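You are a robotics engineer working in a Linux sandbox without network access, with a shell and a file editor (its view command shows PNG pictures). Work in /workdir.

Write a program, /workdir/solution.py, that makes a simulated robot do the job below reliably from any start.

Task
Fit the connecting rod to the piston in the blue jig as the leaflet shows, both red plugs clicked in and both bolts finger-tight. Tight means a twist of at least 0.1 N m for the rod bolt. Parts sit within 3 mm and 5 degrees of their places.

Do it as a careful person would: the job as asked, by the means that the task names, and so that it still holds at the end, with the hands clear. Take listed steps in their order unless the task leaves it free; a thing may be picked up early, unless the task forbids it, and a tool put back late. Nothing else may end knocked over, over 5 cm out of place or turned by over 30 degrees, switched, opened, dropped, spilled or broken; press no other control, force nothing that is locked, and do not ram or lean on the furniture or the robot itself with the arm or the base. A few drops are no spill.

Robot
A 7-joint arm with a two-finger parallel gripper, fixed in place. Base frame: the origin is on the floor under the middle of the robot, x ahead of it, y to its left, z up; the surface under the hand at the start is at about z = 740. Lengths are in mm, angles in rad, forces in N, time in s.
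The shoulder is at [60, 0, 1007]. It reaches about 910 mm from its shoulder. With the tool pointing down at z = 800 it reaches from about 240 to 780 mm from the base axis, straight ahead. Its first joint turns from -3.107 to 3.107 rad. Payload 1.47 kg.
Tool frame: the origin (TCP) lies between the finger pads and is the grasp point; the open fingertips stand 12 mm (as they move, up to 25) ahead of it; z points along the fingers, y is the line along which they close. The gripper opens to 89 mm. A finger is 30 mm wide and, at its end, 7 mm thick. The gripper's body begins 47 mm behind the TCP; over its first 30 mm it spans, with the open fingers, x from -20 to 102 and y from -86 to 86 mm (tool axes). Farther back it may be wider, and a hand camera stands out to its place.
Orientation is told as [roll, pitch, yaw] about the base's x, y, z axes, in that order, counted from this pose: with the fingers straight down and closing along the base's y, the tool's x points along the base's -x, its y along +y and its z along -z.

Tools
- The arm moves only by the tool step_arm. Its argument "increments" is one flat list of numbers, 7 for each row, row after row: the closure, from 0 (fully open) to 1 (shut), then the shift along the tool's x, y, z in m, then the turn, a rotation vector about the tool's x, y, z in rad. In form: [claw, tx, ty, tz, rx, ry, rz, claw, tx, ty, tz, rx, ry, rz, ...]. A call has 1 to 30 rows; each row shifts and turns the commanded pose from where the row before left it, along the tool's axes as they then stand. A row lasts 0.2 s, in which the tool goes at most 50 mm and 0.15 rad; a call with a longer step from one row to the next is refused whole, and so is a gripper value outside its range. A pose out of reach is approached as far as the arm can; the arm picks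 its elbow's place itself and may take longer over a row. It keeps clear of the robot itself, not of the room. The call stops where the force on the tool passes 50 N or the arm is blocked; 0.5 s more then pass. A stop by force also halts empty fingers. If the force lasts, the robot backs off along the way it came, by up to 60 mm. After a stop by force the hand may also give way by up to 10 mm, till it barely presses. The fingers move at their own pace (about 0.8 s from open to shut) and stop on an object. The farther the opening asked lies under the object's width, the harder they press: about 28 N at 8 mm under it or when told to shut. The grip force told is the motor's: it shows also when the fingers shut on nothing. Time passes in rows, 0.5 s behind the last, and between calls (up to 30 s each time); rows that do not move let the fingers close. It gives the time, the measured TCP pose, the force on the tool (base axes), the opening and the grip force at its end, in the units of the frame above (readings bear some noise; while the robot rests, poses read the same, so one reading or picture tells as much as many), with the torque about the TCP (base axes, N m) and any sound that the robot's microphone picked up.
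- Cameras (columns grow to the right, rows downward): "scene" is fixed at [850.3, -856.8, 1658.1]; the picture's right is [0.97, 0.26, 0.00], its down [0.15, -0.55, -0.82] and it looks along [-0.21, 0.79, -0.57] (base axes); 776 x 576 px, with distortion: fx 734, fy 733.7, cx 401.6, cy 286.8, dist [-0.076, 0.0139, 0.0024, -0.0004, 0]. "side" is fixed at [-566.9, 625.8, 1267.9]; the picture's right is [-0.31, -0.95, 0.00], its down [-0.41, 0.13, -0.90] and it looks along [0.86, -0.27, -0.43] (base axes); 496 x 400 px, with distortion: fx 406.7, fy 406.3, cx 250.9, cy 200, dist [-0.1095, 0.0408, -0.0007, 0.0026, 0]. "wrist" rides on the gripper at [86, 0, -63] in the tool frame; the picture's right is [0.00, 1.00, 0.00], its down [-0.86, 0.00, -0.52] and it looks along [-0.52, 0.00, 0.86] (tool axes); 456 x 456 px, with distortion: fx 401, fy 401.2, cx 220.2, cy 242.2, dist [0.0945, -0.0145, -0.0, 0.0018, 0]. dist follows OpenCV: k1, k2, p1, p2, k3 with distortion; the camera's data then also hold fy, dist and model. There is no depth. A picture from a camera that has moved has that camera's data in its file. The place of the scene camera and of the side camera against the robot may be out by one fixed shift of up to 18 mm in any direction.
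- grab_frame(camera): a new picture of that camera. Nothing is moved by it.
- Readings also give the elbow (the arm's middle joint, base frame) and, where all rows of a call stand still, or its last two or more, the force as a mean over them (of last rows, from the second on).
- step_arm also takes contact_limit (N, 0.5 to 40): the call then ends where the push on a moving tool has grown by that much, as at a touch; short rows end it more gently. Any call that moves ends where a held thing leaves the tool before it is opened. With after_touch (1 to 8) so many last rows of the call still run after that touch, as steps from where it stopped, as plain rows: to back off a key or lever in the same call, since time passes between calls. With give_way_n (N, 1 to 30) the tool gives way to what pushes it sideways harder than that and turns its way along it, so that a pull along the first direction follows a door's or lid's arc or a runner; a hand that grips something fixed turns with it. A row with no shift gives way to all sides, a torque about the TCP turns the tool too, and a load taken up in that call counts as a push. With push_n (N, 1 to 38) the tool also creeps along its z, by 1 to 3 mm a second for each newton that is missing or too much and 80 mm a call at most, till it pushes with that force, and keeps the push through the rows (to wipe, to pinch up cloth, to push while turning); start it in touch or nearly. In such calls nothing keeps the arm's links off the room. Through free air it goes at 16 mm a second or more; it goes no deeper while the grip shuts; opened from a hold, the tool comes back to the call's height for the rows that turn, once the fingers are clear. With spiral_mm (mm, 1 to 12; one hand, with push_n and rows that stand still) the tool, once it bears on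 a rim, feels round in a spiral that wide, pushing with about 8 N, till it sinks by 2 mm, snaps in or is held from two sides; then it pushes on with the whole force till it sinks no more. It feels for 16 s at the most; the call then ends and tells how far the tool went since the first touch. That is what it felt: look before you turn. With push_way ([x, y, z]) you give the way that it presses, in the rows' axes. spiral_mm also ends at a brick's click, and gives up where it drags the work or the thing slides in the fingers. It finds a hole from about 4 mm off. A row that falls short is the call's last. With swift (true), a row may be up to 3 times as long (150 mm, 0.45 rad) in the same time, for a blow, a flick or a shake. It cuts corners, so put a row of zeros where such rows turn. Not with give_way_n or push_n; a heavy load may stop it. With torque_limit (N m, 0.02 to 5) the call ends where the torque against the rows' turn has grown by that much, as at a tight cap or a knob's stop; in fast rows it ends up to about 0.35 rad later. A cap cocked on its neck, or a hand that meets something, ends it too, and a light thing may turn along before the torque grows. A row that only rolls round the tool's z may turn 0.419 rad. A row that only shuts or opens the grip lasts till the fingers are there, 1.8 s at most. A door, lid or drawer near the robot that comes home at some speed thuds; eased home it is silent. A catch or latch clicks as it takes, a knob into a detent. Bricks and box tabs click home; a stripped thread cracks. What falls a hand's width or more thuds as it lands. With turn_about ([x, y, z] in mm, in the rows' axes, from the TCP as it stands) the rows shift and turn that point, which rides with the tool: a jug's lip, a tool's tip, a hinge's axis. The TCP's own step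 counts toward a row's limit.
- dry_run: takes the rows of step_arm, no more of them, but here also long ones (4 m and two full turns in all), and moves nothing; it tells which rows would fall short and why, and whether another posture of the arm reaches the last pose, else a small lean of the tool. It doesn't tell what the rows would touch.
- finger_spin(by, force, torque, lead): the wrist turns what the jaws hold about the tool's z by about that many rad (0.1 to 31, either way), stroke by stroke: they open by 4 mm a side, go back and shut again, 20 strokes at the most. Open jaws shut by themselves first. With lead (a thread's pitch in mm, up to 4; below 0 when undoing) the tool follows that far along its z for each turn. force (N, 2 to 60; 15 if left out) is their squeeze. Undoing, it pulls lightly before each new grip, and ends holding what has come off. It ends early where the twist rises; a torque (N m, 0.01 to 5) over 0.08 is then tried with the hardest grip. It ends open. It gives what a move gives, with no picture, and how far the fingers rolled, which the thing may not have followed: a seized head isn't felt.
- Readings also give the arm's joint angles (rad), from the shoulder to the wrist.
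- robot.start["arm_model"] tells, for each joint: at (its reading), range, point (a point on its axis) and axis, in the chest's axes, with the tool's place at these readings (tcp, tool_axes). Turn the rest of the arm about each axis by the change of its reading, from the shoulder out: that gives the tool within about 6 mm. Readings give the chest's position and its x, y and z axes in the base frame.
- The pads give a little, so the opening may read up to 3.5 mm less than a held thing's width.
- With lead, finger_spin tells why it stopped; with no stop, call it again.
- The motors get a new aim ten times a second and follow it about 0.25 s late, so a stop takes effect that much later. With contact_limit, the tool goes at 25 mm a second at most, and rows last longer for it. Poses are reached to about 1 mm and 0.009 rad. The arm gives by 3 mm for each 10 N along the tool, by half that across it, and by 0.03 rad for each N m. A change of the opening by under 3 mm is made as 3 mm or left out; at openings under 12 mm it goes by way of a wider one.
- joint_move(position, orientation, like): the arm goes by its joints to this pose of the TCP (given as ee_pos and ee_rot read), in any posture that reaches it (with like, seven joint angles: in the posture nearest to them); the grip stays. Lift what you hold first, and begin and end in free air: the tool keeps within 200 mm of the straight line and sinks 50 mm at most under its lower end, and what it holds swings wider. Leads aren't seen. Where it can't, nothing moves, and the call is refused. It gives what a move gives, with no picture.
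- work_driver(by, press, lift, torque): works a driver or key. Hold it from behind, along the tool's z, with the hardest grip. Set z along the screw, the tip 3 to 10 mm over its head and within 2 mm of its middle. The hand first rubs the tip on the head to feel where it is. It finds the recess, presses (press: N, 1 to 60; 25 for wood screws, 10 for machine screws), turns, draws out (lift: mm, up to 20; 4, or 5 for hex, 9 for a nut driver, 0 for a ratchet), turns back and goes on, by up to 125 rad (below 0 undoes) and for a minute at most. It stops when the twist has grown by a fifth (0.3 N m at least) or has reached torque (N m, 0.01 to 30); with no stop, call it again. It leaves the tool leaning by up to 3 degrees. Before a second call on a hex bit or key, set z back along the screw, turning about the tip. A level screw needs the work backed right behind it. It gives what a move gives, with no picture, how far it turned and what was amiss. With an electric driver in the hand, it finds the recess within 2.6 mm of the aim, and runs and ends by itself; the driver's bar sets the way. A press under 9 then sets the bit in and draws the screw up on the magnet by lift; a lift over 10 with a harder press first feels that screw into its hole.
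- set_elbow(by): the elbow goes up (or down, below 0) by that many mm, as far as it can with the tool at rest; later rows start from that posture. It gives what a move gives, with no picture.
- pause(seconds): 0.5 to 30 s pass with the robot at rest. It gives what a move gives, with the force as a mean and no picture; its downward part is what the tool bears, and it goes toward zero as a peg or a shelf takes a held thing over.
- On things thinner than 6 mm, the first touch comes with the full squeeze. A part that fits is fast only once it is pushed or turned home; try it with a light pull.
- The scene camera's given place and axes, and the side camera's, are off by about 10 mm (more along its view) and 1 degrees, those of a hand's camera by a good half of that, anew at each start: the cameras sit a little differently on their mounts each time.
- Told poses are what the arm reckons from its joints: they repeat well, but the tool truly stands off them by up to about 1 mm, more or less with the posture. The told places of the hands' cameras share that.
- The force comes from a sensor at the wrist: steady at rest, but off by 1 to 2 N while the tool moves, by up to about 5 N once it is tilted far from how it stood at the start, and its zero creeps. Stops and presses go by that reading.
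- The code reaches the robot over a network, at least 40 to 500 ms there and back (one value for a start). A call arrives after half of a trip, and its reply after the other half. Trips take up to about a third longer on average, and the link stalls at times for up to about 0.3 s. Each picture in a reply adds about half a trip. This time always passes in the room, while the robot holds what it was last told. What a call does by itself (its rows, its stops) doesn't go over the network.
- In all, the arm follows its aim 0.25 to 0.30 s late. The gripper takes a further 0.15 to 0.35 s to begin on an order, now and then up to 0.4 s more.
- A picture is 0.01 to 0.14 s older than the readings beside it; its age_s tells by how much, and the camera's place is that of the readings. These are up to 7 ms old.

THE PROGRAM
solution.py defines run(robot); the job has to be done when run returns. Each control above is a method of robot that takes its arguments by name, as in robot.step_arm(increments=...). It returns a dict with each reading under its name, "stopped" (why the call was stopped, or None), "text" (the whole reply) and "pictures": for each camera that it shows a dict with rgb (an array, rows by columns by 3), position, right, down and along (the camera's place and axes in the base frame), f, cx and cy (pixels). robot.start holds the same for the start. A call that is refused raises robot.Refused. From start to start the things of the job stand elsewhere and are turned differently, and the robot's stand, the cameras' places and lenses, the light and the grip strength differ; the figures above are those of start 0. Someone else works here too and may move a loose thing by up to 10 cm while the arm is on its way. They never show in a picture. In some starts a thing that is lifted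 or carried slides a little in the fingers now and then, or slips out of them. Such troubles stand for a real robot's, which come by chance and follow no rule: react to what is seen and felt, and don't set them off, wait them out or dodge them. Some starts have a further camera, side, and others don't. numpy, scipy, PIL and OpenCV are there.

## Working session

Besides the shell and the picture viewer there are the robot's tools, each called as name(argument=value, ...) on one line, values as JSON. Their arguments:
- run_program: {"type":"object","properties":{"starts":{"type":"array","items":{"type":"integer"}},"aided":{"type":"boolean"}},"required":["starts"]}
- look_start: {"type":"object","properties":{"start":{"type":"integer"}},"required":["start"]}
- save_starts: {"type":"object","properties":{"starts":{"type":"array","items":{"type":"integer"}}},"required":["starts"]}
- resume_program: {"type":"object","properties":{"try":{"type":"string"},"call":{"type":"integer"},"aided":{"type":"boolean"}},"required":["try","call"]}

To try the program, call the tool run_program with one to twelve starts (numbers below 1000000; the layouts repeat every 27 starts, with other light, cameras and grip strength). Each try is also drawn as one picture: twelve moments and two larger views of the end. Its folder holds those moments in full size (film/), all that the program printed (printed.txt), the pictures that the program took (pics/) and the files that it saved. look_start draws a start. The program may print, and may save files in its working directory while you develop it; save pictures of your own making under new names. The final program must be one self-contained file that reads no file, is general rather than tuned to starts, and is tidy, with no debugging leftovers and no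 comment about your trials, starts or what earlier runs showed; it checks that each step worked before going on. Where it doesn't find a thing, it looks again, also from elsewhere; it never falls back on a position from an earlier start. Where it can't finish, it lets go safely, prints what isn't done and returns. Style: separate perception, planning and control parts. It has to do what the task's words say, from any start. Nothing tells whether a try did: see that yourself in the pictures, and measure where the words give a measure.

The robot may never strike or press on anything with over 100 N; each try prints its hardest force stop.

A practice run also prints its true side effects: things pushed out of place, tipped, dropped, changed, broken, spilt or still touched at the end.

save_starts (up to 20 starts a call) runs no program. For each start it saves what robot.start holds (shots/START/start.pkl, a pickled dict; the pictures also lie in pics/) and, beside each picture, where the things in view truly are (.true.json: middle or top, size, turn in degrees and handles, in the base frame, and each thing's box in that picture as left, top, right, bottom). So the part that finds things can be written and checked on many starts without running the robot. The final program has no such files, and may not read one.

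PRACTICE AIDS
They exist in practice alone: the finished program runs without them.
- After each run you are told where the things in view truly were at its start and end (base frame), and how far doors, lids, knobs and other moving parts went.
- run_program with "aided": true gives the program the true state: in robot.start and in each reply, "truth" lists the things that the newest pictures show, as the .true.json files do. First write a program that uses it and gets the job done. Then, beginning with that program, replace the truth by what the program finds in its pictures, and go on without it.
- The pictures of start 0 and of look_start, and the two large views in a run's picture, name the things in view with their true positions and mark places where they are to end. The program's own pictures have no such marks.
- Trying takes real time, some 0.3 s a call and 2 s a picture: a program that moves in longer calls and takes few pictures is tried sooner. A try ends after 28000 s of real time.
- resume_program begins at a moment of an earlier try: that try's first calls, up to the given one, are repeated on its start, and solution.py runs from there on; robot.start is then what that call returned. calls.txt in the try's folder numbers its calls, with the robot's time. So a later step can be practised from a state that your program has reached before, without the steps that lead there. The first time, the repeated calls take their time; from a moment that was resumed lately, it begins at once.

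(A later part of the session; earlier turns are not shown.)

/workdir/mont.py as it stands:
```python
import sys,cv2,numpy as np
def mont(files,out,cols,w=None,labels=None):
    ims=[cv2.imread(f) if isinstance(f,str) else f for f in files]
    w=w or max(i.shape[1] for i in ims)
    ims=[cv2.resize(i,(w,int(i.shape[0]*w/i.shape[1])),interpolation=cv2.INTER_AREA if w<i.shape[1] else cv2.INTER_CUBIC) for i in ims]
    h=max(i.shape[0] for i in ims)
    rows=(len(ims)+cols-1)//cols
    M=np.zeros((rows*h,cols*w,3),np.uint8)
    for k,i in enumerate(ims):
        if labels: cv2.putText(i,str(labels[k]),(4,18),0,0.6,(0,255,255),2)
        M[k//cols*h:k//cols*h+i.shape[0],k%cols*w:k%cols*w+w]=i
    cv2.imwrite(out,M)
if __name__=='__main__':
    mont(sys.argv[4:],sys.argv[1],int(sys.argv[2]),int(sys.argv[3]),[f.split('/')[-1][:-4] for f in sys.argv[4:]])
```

View /workdir/v/sc12.png

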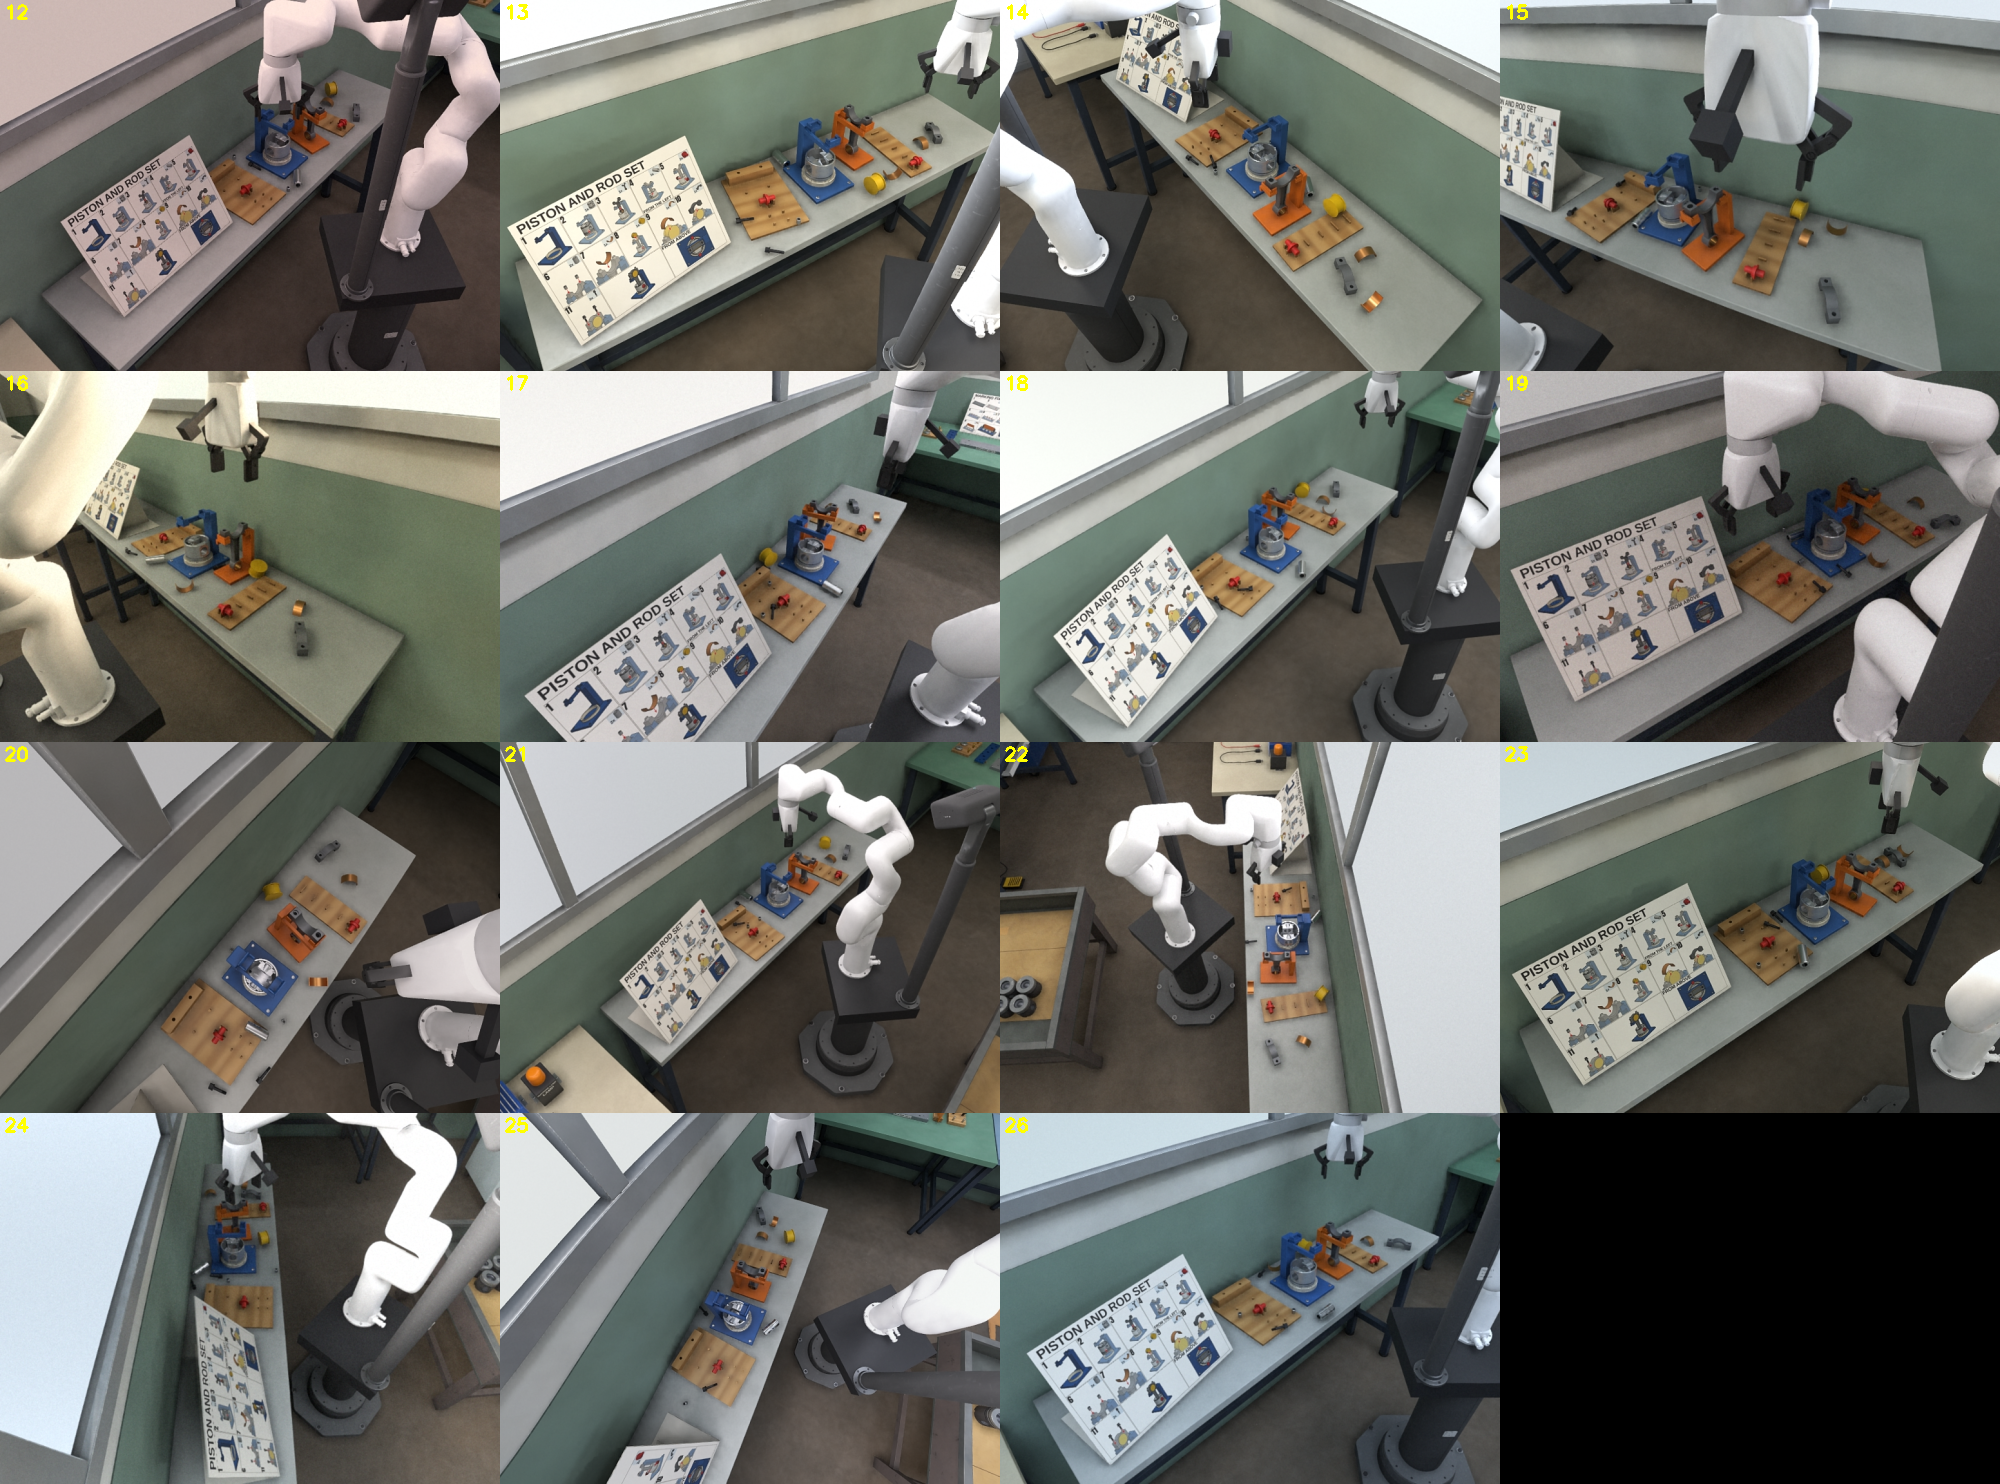

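```bash
cd /workdir; cat > lib0.py <<'E'
import numpy as np, cv2, pickle, math
from scipy.spatial.transform import Rotation as Rot
R0=np.diag([-1.,1,-1])
def rpy2R(r): return Rot.from_euler('xyz',r).as_matrix()@R0
def R2rpy(R): return Rot.from_matrix(R@R0).as_euler('xyz')
def Rz(a): return Rot.from_euler('z',a).as_matrix()
def unit(v): v=np.asarray(v,float); return v/np.linalg.norm(v)
CP=np.array([86,0,-63.])
CR=np.array([[0,1,0],[-.856,0,-.517],[-.517,0,.856]]).T
class Arm:
    def __init__(s,robot):
        s.r=robot; s.up(robot.start); s.claw=0.; s.shots=[]
    def up(s,d):
        s.d=d; s.p=np.array(d['ee_pos'],float); s.R=rpy2R(d['ee_rot']); return d
    def rows(s,p,R,step=45,ang=.14):
        dp=np.asarray(p,float)-s.p; rv=Rot.from_matrix(s.R.T@R).as_rotvec()
        n=max(1,math.ceil(np.linalg.norm(dp)/step),math.ceil(np.linalg.norm(rv)/ang))
        out=[];Rc=s.R
        for i in range(n):
            out.append([s.claw,*(Rc.T@dp/n/1000),*(rv/n)]); Rc=Rc@Rot.from_rotvec(rv/n).as_matrix()
        return out
    def go(s,p,R=None,step=45,**kw):
        R=s.R if R is None else R
        rows=s.rows(p,R,step)
        for i in range(0,len(rows),30):
            d=s.up(s.r.step_arm(increments=[float(x) for r in rows[i:i+30] for x in r],**kw))
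            if d['stopped']: print('stopped',d['stopped']); break
        return d
    def look(s,target,along,dist,down):
        a=unit(along); dn=unit(np.asarray(down)-a*(a@np.asarray(down))); r=np.cross(dn,a)
        R=np.array([r,dn,a]).T@CR.T
        R=Rot.from_matrix(R).as_matrix()
        p=np.asarray(target)-a*dist-R@CP
        return s.go(p,R)
    def snap(s,cam='wrist'):
        d=s.r.grab_frame(camera=cam); s.shots.append(d); return d
    def save(s,name='shots.pkl'):
        pickle.dump(s.shots,open(name,'wb'))
E
cat > e1.py <<'E'
def run(robot):
    a=Arm(robot)
    c=np.array([623,454,873.]); yaw=np.radians(-95)
    u=np.array([np.cos(yaw),np.sin(yaw),0]); n=np.array([np.sin(yaw),-np.cos(yaw),0])  # u: right, n: to the front
    print(u,n)
    lean=np.radians(25)
    N=n*np.cos(lean)+np.array([0,0,1])*np.sin(lean); up=-n*np.sin(lean)+np.array([0,0,1])*np.cos(lean)
    f=c+n*35
    al=unit(-N+np.array([0,0,-.25]))
    d=a.look(f,al,380,[0,0,-1]); print(d['text'],list(d.keys()),list(d['pictures']))
    d=a.snap(); print(d['text'],list(d.keys()))
    for v in (60,-10,-80):
        for h in (130,0,-130):
            d=a.look(f+u*h+up*v,al,230,[0,0,-1]); print(a.p,d['clock'])
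            a.snap()
    a.save()
E
cat lib0.py e1.py > solution.py
```

```text
(no output)
```

run_program(starts=[1])

```text
start 1: the program ran to its end; ended at 12 s after 20 calls; force stops 0; side effects: none; picture: runs/004_start1/film.png
truly, at the start (base frame, mm): connecting rod middle [687.0, -236.0, 831.0], turned -75.0 degrees; rod bearing cap middle [507.0, -143.0, 757.0], turned -137.0 degrees; bare piston middle [636.0, -90.0, 790.0], turned -90.0 degrees; gudgeon pin middle [584.0, 182.0, 761.0], turned -88.0 degrees; bearing shell middle [753.0, -464.0, 753.0], turned 173.0 degrees; bearing shell middle [678.0, -453.0, 753.0], turned -98.0 degrees; yellow transit core middle [604.0, -482.0, 768.0], turned 36.0 degrees; dowel sleeve middle [515.0, -11.0, 748.0], turned -128.0 degrees; dowel sleeve middle [516.0, 146.0, 756.0], turned -11.0 degrees; red pin plug middle [600.0, 108.0, 767.0], turned 79.0 degrees; red pin plug middle [520.0, -362.0, 767.0], turned 84.0 degrees; rod bolt middle [700.0, 167.0, 755.0], turned 76.0 degrees; rod bolt middle [671.0, 121.0, 755.0], turned 138.0 degrees; rod leaflet middle [623.0, 454.0, 873.0], turned -95.0 degrees
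truly, at the end (base frame, mm): connecting rod middle [687.0, -236.0, 831.0], turned -75.0 degrees; rod bearing cap middle [507.0, -143.0, 757.0], turned -137.0 degrees; bare piston middle [636.0, -90.0, 790.0], turned -90.0 degrees; gudgeon pin middle [584.0, 182.0, 761.0], turned -88.0 degrees; bearing shell middle [753.0, -464.0, 753.0], turned 173.0 degrees; bearing shell middle [678.0, -453.0, 753.0], turned -98.0 degrees; yellow transit core middle [604.0, -482.0, 768.0], turned 36.0 degrees; dowel sleeve middle [515.0, -11.0, 748.0], turned -128.0 degrees; dowel sleeve middle [516.0, 146.0, 756.0], turned -11.0 degrees; red pin plug middle [600.0, 108.0, 767.0], turned 79.0 degrees; red pin plug middle [520.0, -362.0, 767.0], turned 84.0 degrees; rod bolt middle [700.0, 167.0, 755.0], turned 76.0 degrees; rod bolt middle [671.0, 121.0, 755.0], turned 138.0 degrees; rod leaflet middle [623.0, 454.0, 873.0], turned -95.0 degrees
[-0.08715574 -0.9961947   0.        ] [-0.9961947   0.08715574  0.        ]
clock: 3.1
ee_pos: [401.2, 370.8, 1079.5]
ee_rot: [-0.881, 0.573, 1.033]
contact_force: [-0.3, -3.1, 2.7]
moment: [0.51, 0.16, 0.27]
opening: 88.7
grip_force: 0.1
joint angles: [0.421, 0.915, 1.485, 1.33, -1.559, 2.508, -3.056]
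elbow: [253.0, 144.0, 1181.8]
out of reach, approached as far as the arm can: row 12 (row 12: joint 7 at its end (1 is at the shoulder); short by 7.0 mm and 0.07 rad)
joints allow a turn about the tool's z of: [6.109, 0.0]
chest position: [0.2, -0.0, 1007.0]
chest axes: [[1.0, -0.0001, -0.0001], [0.0001, 1.0, 0.0001], [0.0001, -0.0001, 1.0]] ['stopped', 'text', 'clock', 'ee_pos', 'ee_rot', 'contact_force', 'moment', 'opening', 'grip_force', 'joint angles', 'elbow', 'out of reach, approached as far as the arm can', "joints allow a turn about the tool's z of", 'chest position', 'chest axes', 'pictures'] []
taken ['stopped', 'text', 'taken', 'pictures']
[ 401.1  371.  1079.4] 4.0
[ 401.1  371.  1079.4] 5.0
[ 401.1  371.  1079.4] 5.9
[ 401.3  369.9 1079. ] 6.8
[ 402.8  369.1 1077.6] 7.7
[ 402.7  369.  1076.8] 8.6
[ 403.   368.3 1075.8] 9.5
[ 403.7  367.6 1074.7] 10.4
[ 403.5  367.4 1073.3] 11.4
```

```bash
cd /workdir; sed -i 's/\[0,0,-1\])/[0,0,1])/g; s/print(d\[.text.\],list(d.keys()),list(d\[.pictures.\]))/pass/' e1.py; sed -i 's/al,230/al,215/' e1.py; cat lib0.py e1.py > solution.py; ls runs/004_start1 runs/004_start1/pics; cat runs/004_start1/calls.txt | head
```

```text
runs/004_start1:
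calls.txt
film
film.png
pics
printed.txt
shots.pkl
solution.py

runs/004_start1/pics:
000_scene.json
000_scene.png
000_side.json
000_side.png
000_wrist.json
000_wrist.png
002_wrist.json
002_wrist.png
004_wrist.json
004_wrist.png
006_wrist.json
006_wrist.png
009_wrist.json
009_wrist.png
011_wrist.json
011_wrist.png
013_wrist.json
013_wrist.png
015_wrist.json
015_wrist.png
017_wrist.json
017_wrist.png
020_wrist.json
020_wrist.png
022_wrist.json
022_wrist.png
1 3.1 s step_arm
2 3.2 s grab_frame
3 4.0 s step_arm
4 4.1 s grab_frame
5 5.0 s step_arm
6 5.0 s grab_frame
7 5.9 s step_arm
8 5.9 s grab_frame
9 6.8 s step_arm
10 6.9 s grab_frame
```

run_program(starts=[1])

```text
start 1: the program ran to its end; ended at 22 s after 20 calls; force stops 0; side effects: none; picture: runs/005_start1/film.png
truly, at the start (base frame, mm): connecting rod middle [687.0, -236.0, 831.0], turned -75.0 degrees; rod bearing cap middle [507.0, -143.0, 757.0], turned -137.0 degrees; bare piston middle [636.0, -90.0, 790.0], turned -90.0 degrees; gudgeon pin middle [584.0, 182.0, 761.0], turned -88.0 degrees; bearing shell middle [753.0, -464.0, 753.0], turned 173.0 degrees; bearing shell middle [678.0, -453.0, 753.0], turned -98.0 degrees; yellow transit core middle [604.0, -482.0, 768.0], turned 36.0 degrees; dowel sleeve middle [515.0, -11.0, 748.0], turned -128.0 degrees; dowel sleeve middle [516.0, 146.0, 756.0], turned -11.0 degrees; red pin plug middle [600.0, 108.0, 767.0], turned 79.0 degrees; red pin plug middle [520.0, -362.0, 767.0], turned 84.0 degrees; rod bolt middle [700.0, 167.0, 755.0], turned 76.0 degrees; rod bolt middle [671.0, 121.0, 755.0], turned 138.0 degrees; rod leaflet middle [623.0, 454.0, 873.0], turned -95.0 degrees
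truly, at the end (base frame, mm): connecting rod middle [687.0, -236.0, 831.0], turned -75.0 degrees; rod bearing cap middle [507.0, -143.0, 757.0], turned -137.0 degrees; bare piston middle [636.0, -90.0, 790.0], turned -90.0 degrees; gudgeon pin middle [584.0, 182.0, 761.0], turned -88.0 degrees; bearing shell middle [753.0, -464.0, 753.0], turned 173.0 degrees; bearing shell middle [678.0, -453.0, 753.0], turned -98.0 degrees; yellow transit core middle [604.0, -482.0, 768.0], turned 36.0 degrees; dowel sleeve middle [515.0, -11.0, 748.0], turned -128.0 degrees; dowel sleeve middle [516.0, 146.0, 756.0], turned -11.0 degrees; red pin plug middle [600.0, 108.0, 767.0], turned 79.0 degrees; red pin plug middle [520.0, -362.0, 767.0], turned 84.0 degrees; rod bolt middle [700.0, 167.0, 755.0], turned 76.0 degrees; rod bolt middle [671.0, 121.0, 755.0], turned 138.0 degrees; rod leaflet middle [623.0, 454.0, 873.0], turned -95.0 degrees
[-0.08715574 -0.9961947   0.        ] [-0.9961947   0.08715574  0.        ]
taken ['stopped', 'text', 'taken', 'pictures']
[ 533.2  331.9 1030.1] 4.4
[ 544.1  460.9 1029.3] 5.8
[ 551.7  541.2 1029.3] 7.3
[502.7 336.1 966.1] 10.2
[516.2 461.  966.9] 12.5
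[524.1 584.1 964.5] 14.3
[473.7 338.5 903.9] 17.5
[486.5 464.9 904.7] 19.6
[497.  595.9 903.2] 21.7
```

```bash
cd /workdir; python3 -c "
from mont import *
import pickle
S=pickle.load(open('runs/005_start1/shots.pkl','rb'))
ims=[s['pictures']['wrist']['rgb'][::-1,::-1,::-1].copy() for s in S[1:]]
ims=[ims[i] for i in (2,1,0,5,4,3,8,7,6)]
mont(ims,'v/a.png',3,640)
"
```

```text
(no output)
```

View /workdir/v/a.png

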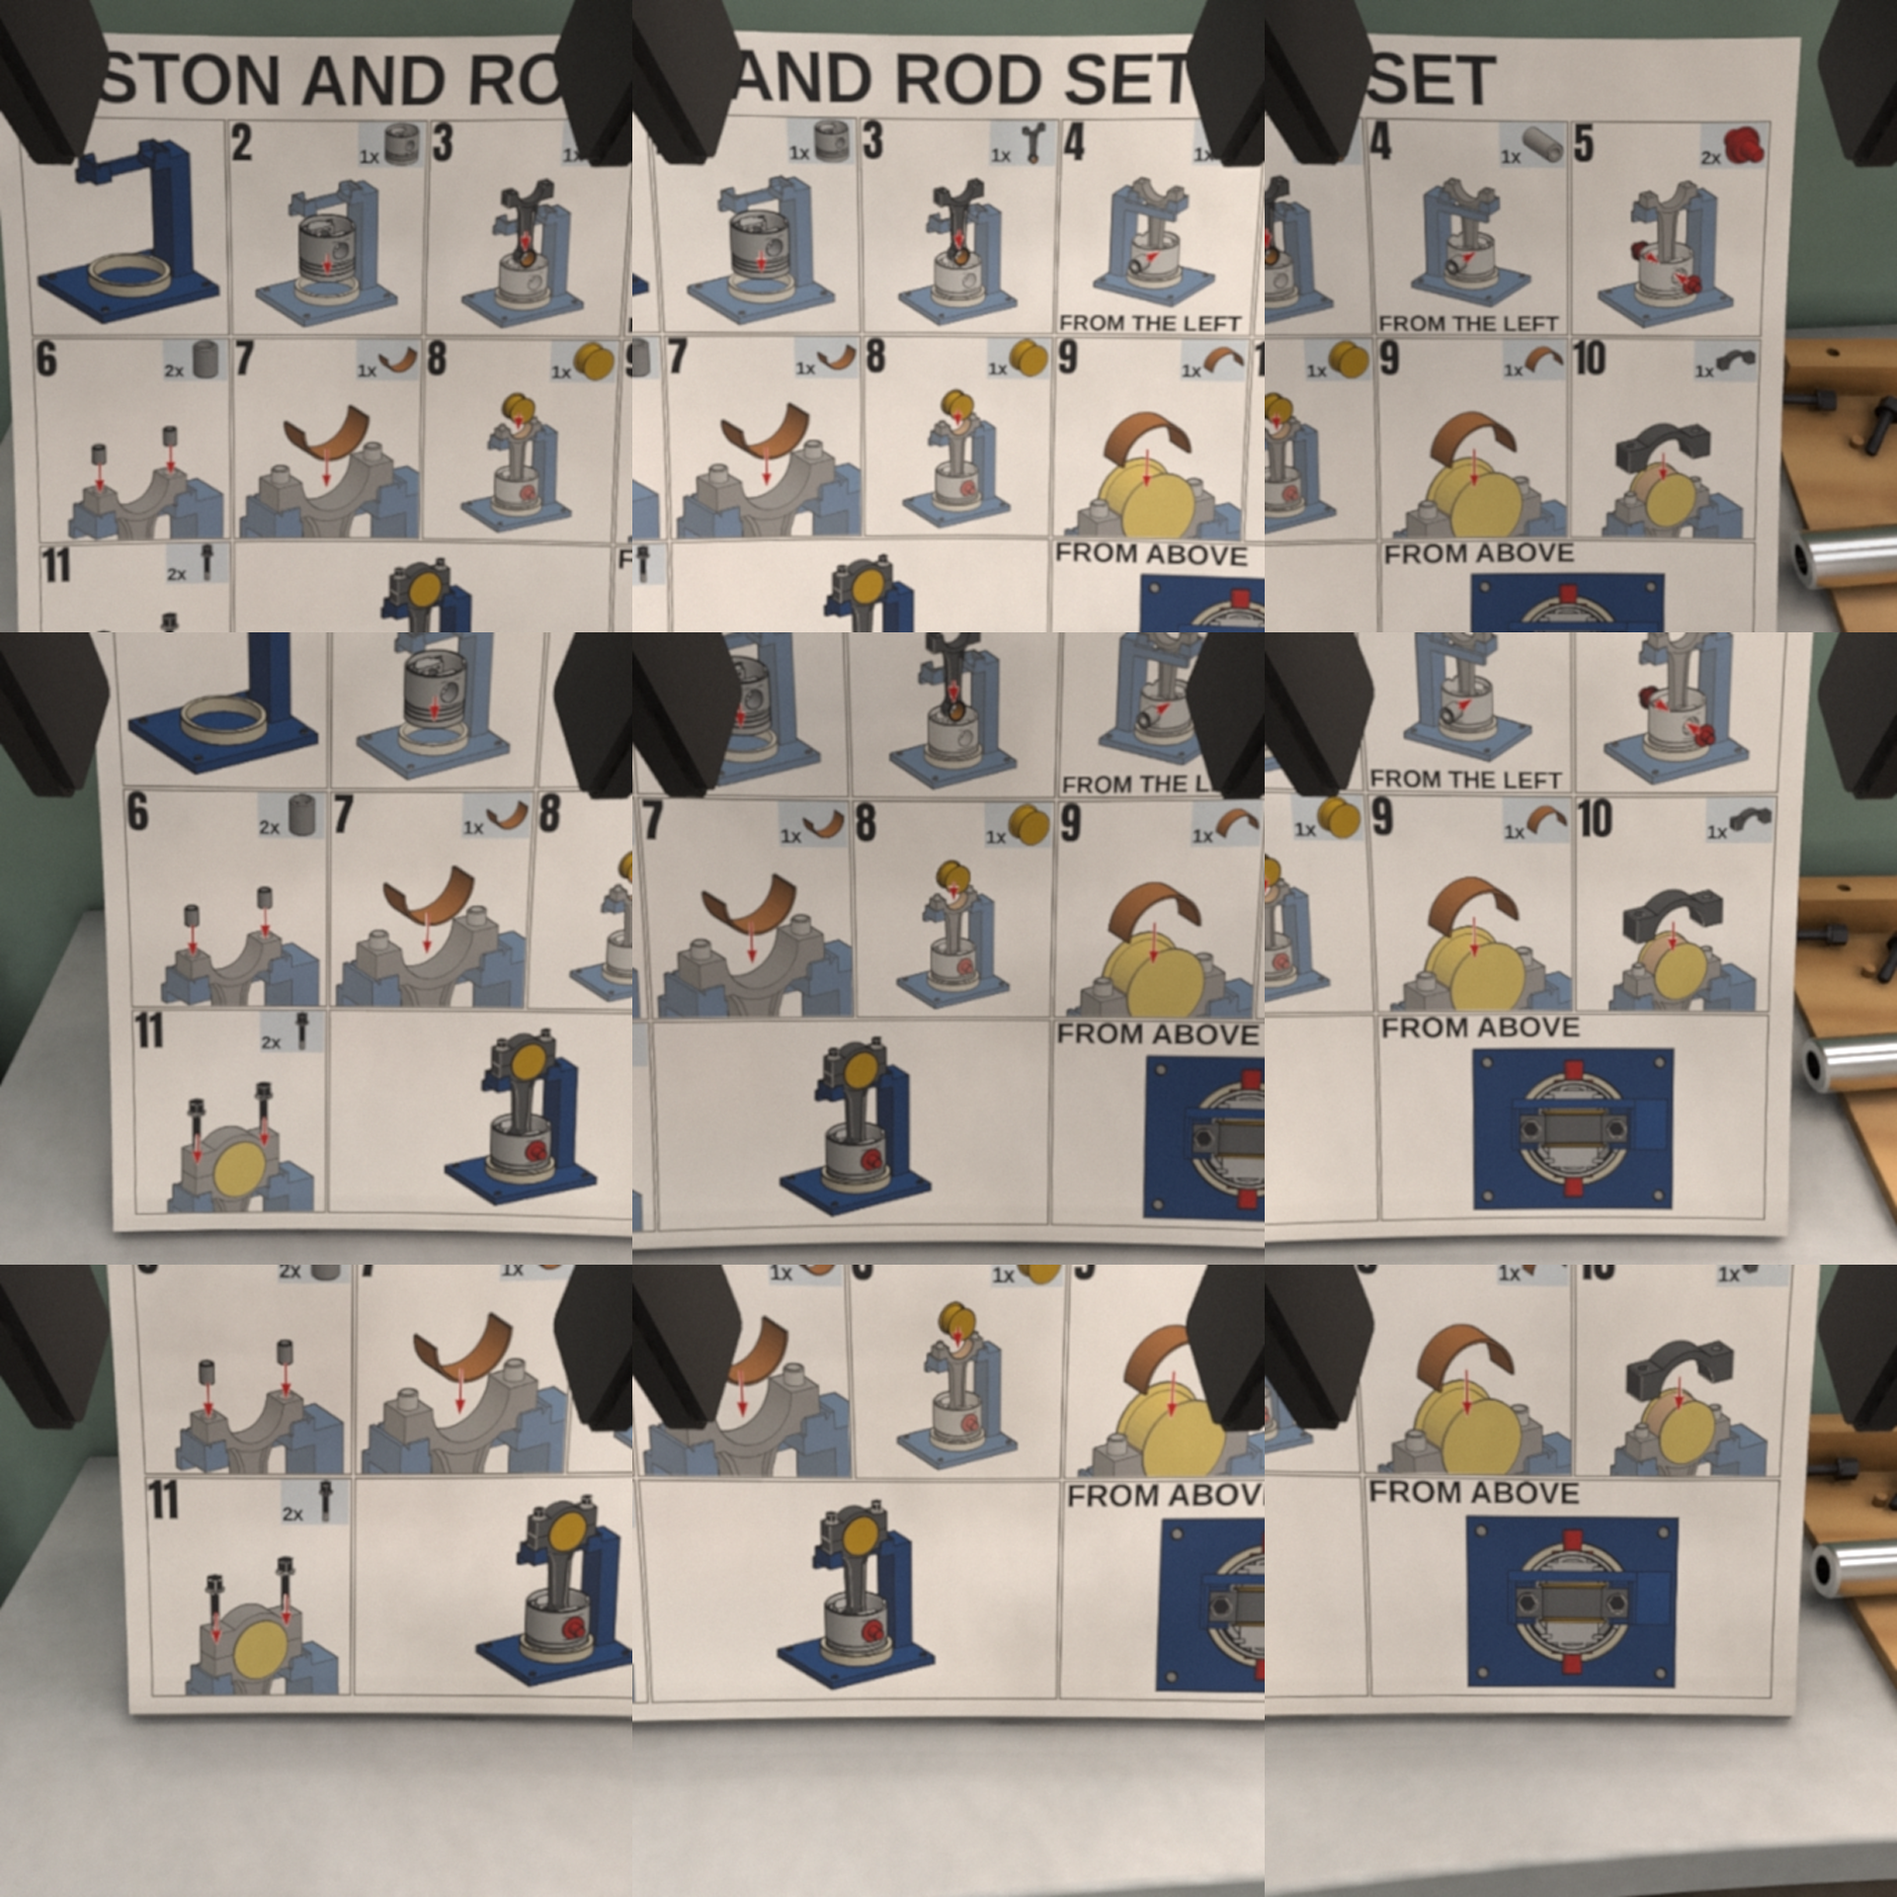

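```bash
cd /workdir
cat > e2.py <<'E'
def run(robot):
    a=Arm(robot)
    def view(t,az,el,dist):
        # az: direction the camera looks toward (deg), el: below horizontal
        az=np.radians(az); el=np.radians(el)
        al=np.array([np.cos(az)*np.cos(el),np.sin(az)*np.cos(el),-np.sin(el)])
        dn=np.array([np.cos(az)*np.sin(el),np.sin(az)*np.sin(el),np.cos(el)])
        a.go(a.p+[0,0,max(0,1000-a.p[2])])
        R=Rot.from_matrix(np.array([np.cross(dn,al),dn,al]).T@CR.T).as_matrix()
        p=np.asarray(t)-al*dist-R@CP
        a.go([p[0],p[1],max(p[2],1000)],R)
        d=a.go(p,R); a.go(p,R)
        s=a.snap(); s['pose']=a.d; print(a.p,a.d['joint angles'])
    P=np.array([486,-40,850.])
    view(P,0,89,260)
    view(P,0,60,260)
    view(P,0,35,260)
    view(P,-50,45,260)
    view(P,-90,40,260)
    view(P,60,50,260)
    view(P+[0,0,40],0,89,190)
    view(P+[0,0,-40],-90,25,230)
    view(P+[0,0,40],-90,40,190)
    P=np.array([461,-188,850.])
    view(P,0,89,230)
    view(P,0,40,230)
    view(P,70,35,230)
    for t in ([390,-494,757],[453,-405,753],[552,-481,768],[411,-304,767],[348,-166,753],[358,25,747],[463,96,761],[528,104,756],[447,174,767]):
        view(t,0,85,170)
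        view(t,-30,55,170)
    a.save()
E
cat lib0.py e2.py > solution.py
```

```text
(no output)
```

run_program(starts=[4])

```text
start 4: the program ran to its end; ended at 179 s after 150 calls; force stops 7, the hardest at 69 N; side effects: none; picture: runs/006_start4/film.png
truly, at the start (base frame, mm): connecting rod middle [461.0, -188.0, 831.0], turned -99.0 degrees; rod bearing cap middle [390.0, -494.0, 757.0], turned -19.0 degrees; bare piston middle [486.0, -40.0, 790.0], turned -90.0 degrees; gudgeon pin middle [463.0, 96.0, 761.0], turned 112.0 degrees; bearing shell middle [348.0, -166.0, 753.0], turned -69.0 degrees; bearing shell middle [453.0, -405.0, 753.0], turned -68.0 degrees; yellow transit core middle [552.0, -481.0, 768.0], turned 63.0 degrees; dowel sleeve middle [549.0, 57.0, 748.0], turned -148.0 degrees; dowel sleeve middle [528.0, 104.0, 756.0], turned 123.0 degrees; red pin plug middle [447.0, 174.0, 767.0], turned 79.0 degrees; red pin plug middle [411.0, -304.0, 767.0], turned 81.0 degrees; rod bolt middle [609.0, 244.0, 747.0], turned 50.0 degrees; rod bolt middle [358.0, 25.0, 747.0], turned -61.0 degrees; orange rod stand middle [471.0, -189.0, 816.0], turned -99.0 degrees; narrow parts board middle [501.0, -310.0, 753.0], turned -92.0 degrees; wide parts board middle [467.0, 175.0, 759.0], turned -94.0 degrees
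truly, at the end (base frame, mm): connecting rod middle [462.0, -189.0, 831.0], turned -99.0 degrees; rod bearing cap middle [390.0, -494.0, 757.0], turned -19.0 degrees; bare piston middle [486.0, -40.0, 790.0], turned -90.0 degrees; gudgeon pin middle [463.0, 96.0, 761.0], turned 112.0 degrees; bearing shell middle [348.0, -166.0, 753.0], turned -69.0 degrees; bearing shell middle [453.0, -405.0, 753.0], turned -68.0 degrees; yellow transit core middle [552.0, -481.0, 768.0], turned 63.0 degrees; dowel sleeve middle [549.0, 57.0, 748.0], turned -148.0 degrees; dowel sleeve middle [528.0, 104.0, 756.0], turned 123.0 degrees; red pin plug middle [447.0, 174.0, 767.0], turned 79.0 degrees; red pin plug middle [411.0, -304.0, 767.0], turned 81.0 degrees; rod bolt middle [609.0, 244.0, 747.0], turned 50.0 degrees; rod bolt middle [358.0, 25.0, 747.0], turned -61.0 degrees; wide parts board middle [467.0, 175.0, 759.0], turned -94.0 degrees; rod leaflet middle [453.0, 504.0, 873.0], turned -84.0 degrees; orange rod stand middle [472.0, -190.0, 816.0], turned -99.0 degrees
67, 1.639, 0.836, 1.623, 1.95]
[ 405.  -300.6  849.5] [-2.485, -1.187, 1.485, 2.21, 1.271, 1.377, 2.117]
stopped stopped in row 4: the force on the tool passed its limit at 56 N (the readings are from after the stop); the commanded pose is now the measured one
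stopped stopped in row 1: the force on the tool passed its limit at 69 N (the readings are from after the stop); the commanded pose is now the measured one
[ 388.2 -168.3  871.4] [-2.157, -1.25, 1.44, 2.154, 0.857, 1.616, 1.97]
[ 342.6 -162.2  835.3] [-1.916, -1.428, 1.323, 2.662, 1.337, 1.513, 2.21]
stopped stopped in row 4: the force on the tool passed its limit at 50 N (the readings are from after the stop); the commanded pose is now the measured one
stopped stopped in row 2: the force on the tool passed its limit at 58 N (the readings are from after the stop); the commanded pose is now the measured one
[395.9  25.2 857.5] [-1.703, -1.442, 1.367, 2.201, 1.026, 1.895, 2.304]
[351.6  28.8 828.9] [-1.23, -1.691, 1.312, 2.759, 1.407, 1.717, 2.82]
stopped stopped in row 6: the arm was blocked (hand on something outside); the commanded pose is now the measured one
[497.4  97.  833.6] [-1.951, -1.255, 1.627, 1.726, 1.033, 1.866, 2.609]
stopped stopped in row 4: the arm was blocked (hand on something outside); the commanded pose is now the measured one
[456.5 100.2 844.1] [-1.41, -1.527, 1.36, 2.36, 1.396, 1.616, 3.021]
stopped stopped in row 6: the force on the tool passed its limit at 50 N (the readings are from after the stop); the commanded pose is now the measured one
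stopped stopped in row 2: the arm was blocked (hand on something outside); the commanded pose is now the measured one
stopped stopped in row 2: the force on the tool passed its limit at 50 N (the readings are from after the stop); the commanded pose is now the measured one
[514.8 100.9 988. ] [-1.885, -1.089, 1.354, 1.641, 0.958, 1.962, 2.822]
stopped stopped in row 1: the arm was blocked; the commanded pose is now the measured one
[521.8 107.6 837.8] [-1.627, -1.634, 1.353, 2.129, 1.515, 1.717, 3.047]
stopped stopped in row 6: the arm was blocked; the commanded pose is now the measured one
stopped stopped in row 2: the arm was blocked; the commanded pose is now the measured one
[481.3 173.9 842.9] [-1.829, -1.395, 1.496, 1.691, 1.199, 2.046, 2.702]
stopped stopped in row 4: the arm was blocked (hand on something outside); the commanded pose is now the measured one
[438.8 174.9 971.3] [-1.874, -2.021, 0.607, 2.105, 1.578, 2.536, 3.067]
```

```bash
cd /workdir; head -30 runs/006_start4/printed.txt; python3 -c "
from mont import *
import pickle
S=pickle.load(open('runs/006_start4/shots.pkl','rb'))
ims=[s['pictures']['wrist']['rgb'][::-1,::-1,::-1].copy() for s in S]
mont(ims[:12],'v/a.png',4,500,range(12))
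mont(ims[12:],'v/b.png',5,400,range(12,40))
"
```

```text
stopped stopped in row 4: the force on the tool passed its limit at 50 N (the readings are from after the stop); the commanded pose is now the measured one
stopped stopped in row 2: the arm was blocked (hand on something outside); the commanded pose is now the measured one
stopped stopped in row 2: the arm was blocked (hand on something outside); the commanded pose is now the measured one
[ 472.   -53.7 1036.7] [-2.08, -0.731, 1.496, 1.628, 0.499, 1.901, 2.515]
[ 440.9  -40.1 1010.3] [-1.539, -0.848, 1.051, 2.164, 0.7, 1.529, 2.41]
[377.2 -39.2 976.8] [-1.206, -1.318, 0.764, 2.758, 1.077, 1.358, 2.168]
[431.1  25.9 993.7] [-1.799, -1.873, 0.778, 2.304, 1.272, 2.112, 3.065]
[ 435.3   26.8 1000.9] [-2.046, -2.019, 0.59, 2.239, 1.358, 2.356, 3.06]
[ 449.1 -102.4 1000.5] [-2.096, -1.278, 1.021, 2.124, 1.147, 1.951, 0.894]
stopped stopped in row 8: the arm was blocked (hand on something outside); the commanded pose is now the measured one
stopped stopped in row 2: the arm was blocked (hand on something outside); the commanded pose is now the measured one
stopped stopped in row 3: the arm was blocked (hand on something outside); the commanded pose is now the measured one
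[478.1 -55.2 999.2] [-2.248, -1.419, 1.089, 1.662, 0.993, 2.22, 1.876]
[ 482.7   18.5 1000.5] [-2.231, -2.019, 0.539, 1.972, 1.41, 2.407, 3.061]
[ 480.6   16.5 1001.5] [-2.231, -2.018, 0.539, 1.976, 1.401, 2.407, 3.061]
stopped stopped in row 8: the arm was blocked; the commanded pose is now the measured one
stopped stopped in row 2: the arm was blocked; the commanded pose is now the measured one
stopped stopped in row 2: the arm was blocked; the commanded pose is now the measured one
[ 478.2 -133.1 1003.2] [-2.536, -1.576, 0.937, 1.585, 1.124, 2.337, 2.107]
[ 387.4 -187.6  965.7] [-2.33, -1.662, 0.909, 2.475, 1.447, 2.068, 1.564]
[ 432.7 -267.   958.9] [-2.796, -1.211, 1.276, 1.845, 1.293, 2.126, 0.384]
[ 431.2 -403.9  992.2] [-3.06, -1.005, 1.566, 1.375, 0.86, 1.765, 1.306]
[ 425.4 -416.9  971.5] [-3.056, -0.963, 1.632, 1.459, 0.852, 1.649, 1.464]
[ 460.9 -407.   901.5] [-3.063, -1.18, 1.665, 1.349, 0.887, 1.658, 1.719]
[ 446.7 -401.2  835.5] [-2.878, -1.213, 1.641, 1.824, 1.295, 1.382, 2.133]
[ 475.4 -414.6  997.7] [-3.06, -0.962, 1.623, 1.354, 0.923, 1.646, 2.274]
[ 479.6 -415.1  993.7] [-3.063, -1.019, 1.571, 1.346, 0.997, 1.681, 2.255]
[ 446.6 -303.4  842.4] [-2.74, -1.257, 1.67, 1.639, 0.836, 1.623, 1.95]
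[ 405.  -300.6  849.5] [-2.485, -1.187, 1.485, 2.21, 1.271, 1.377, 2.117]
stopped stopped in row 4: the force on the tool passed its limit at 56 N (the readings are from after the stop); the commanded pose is now the measured one
```

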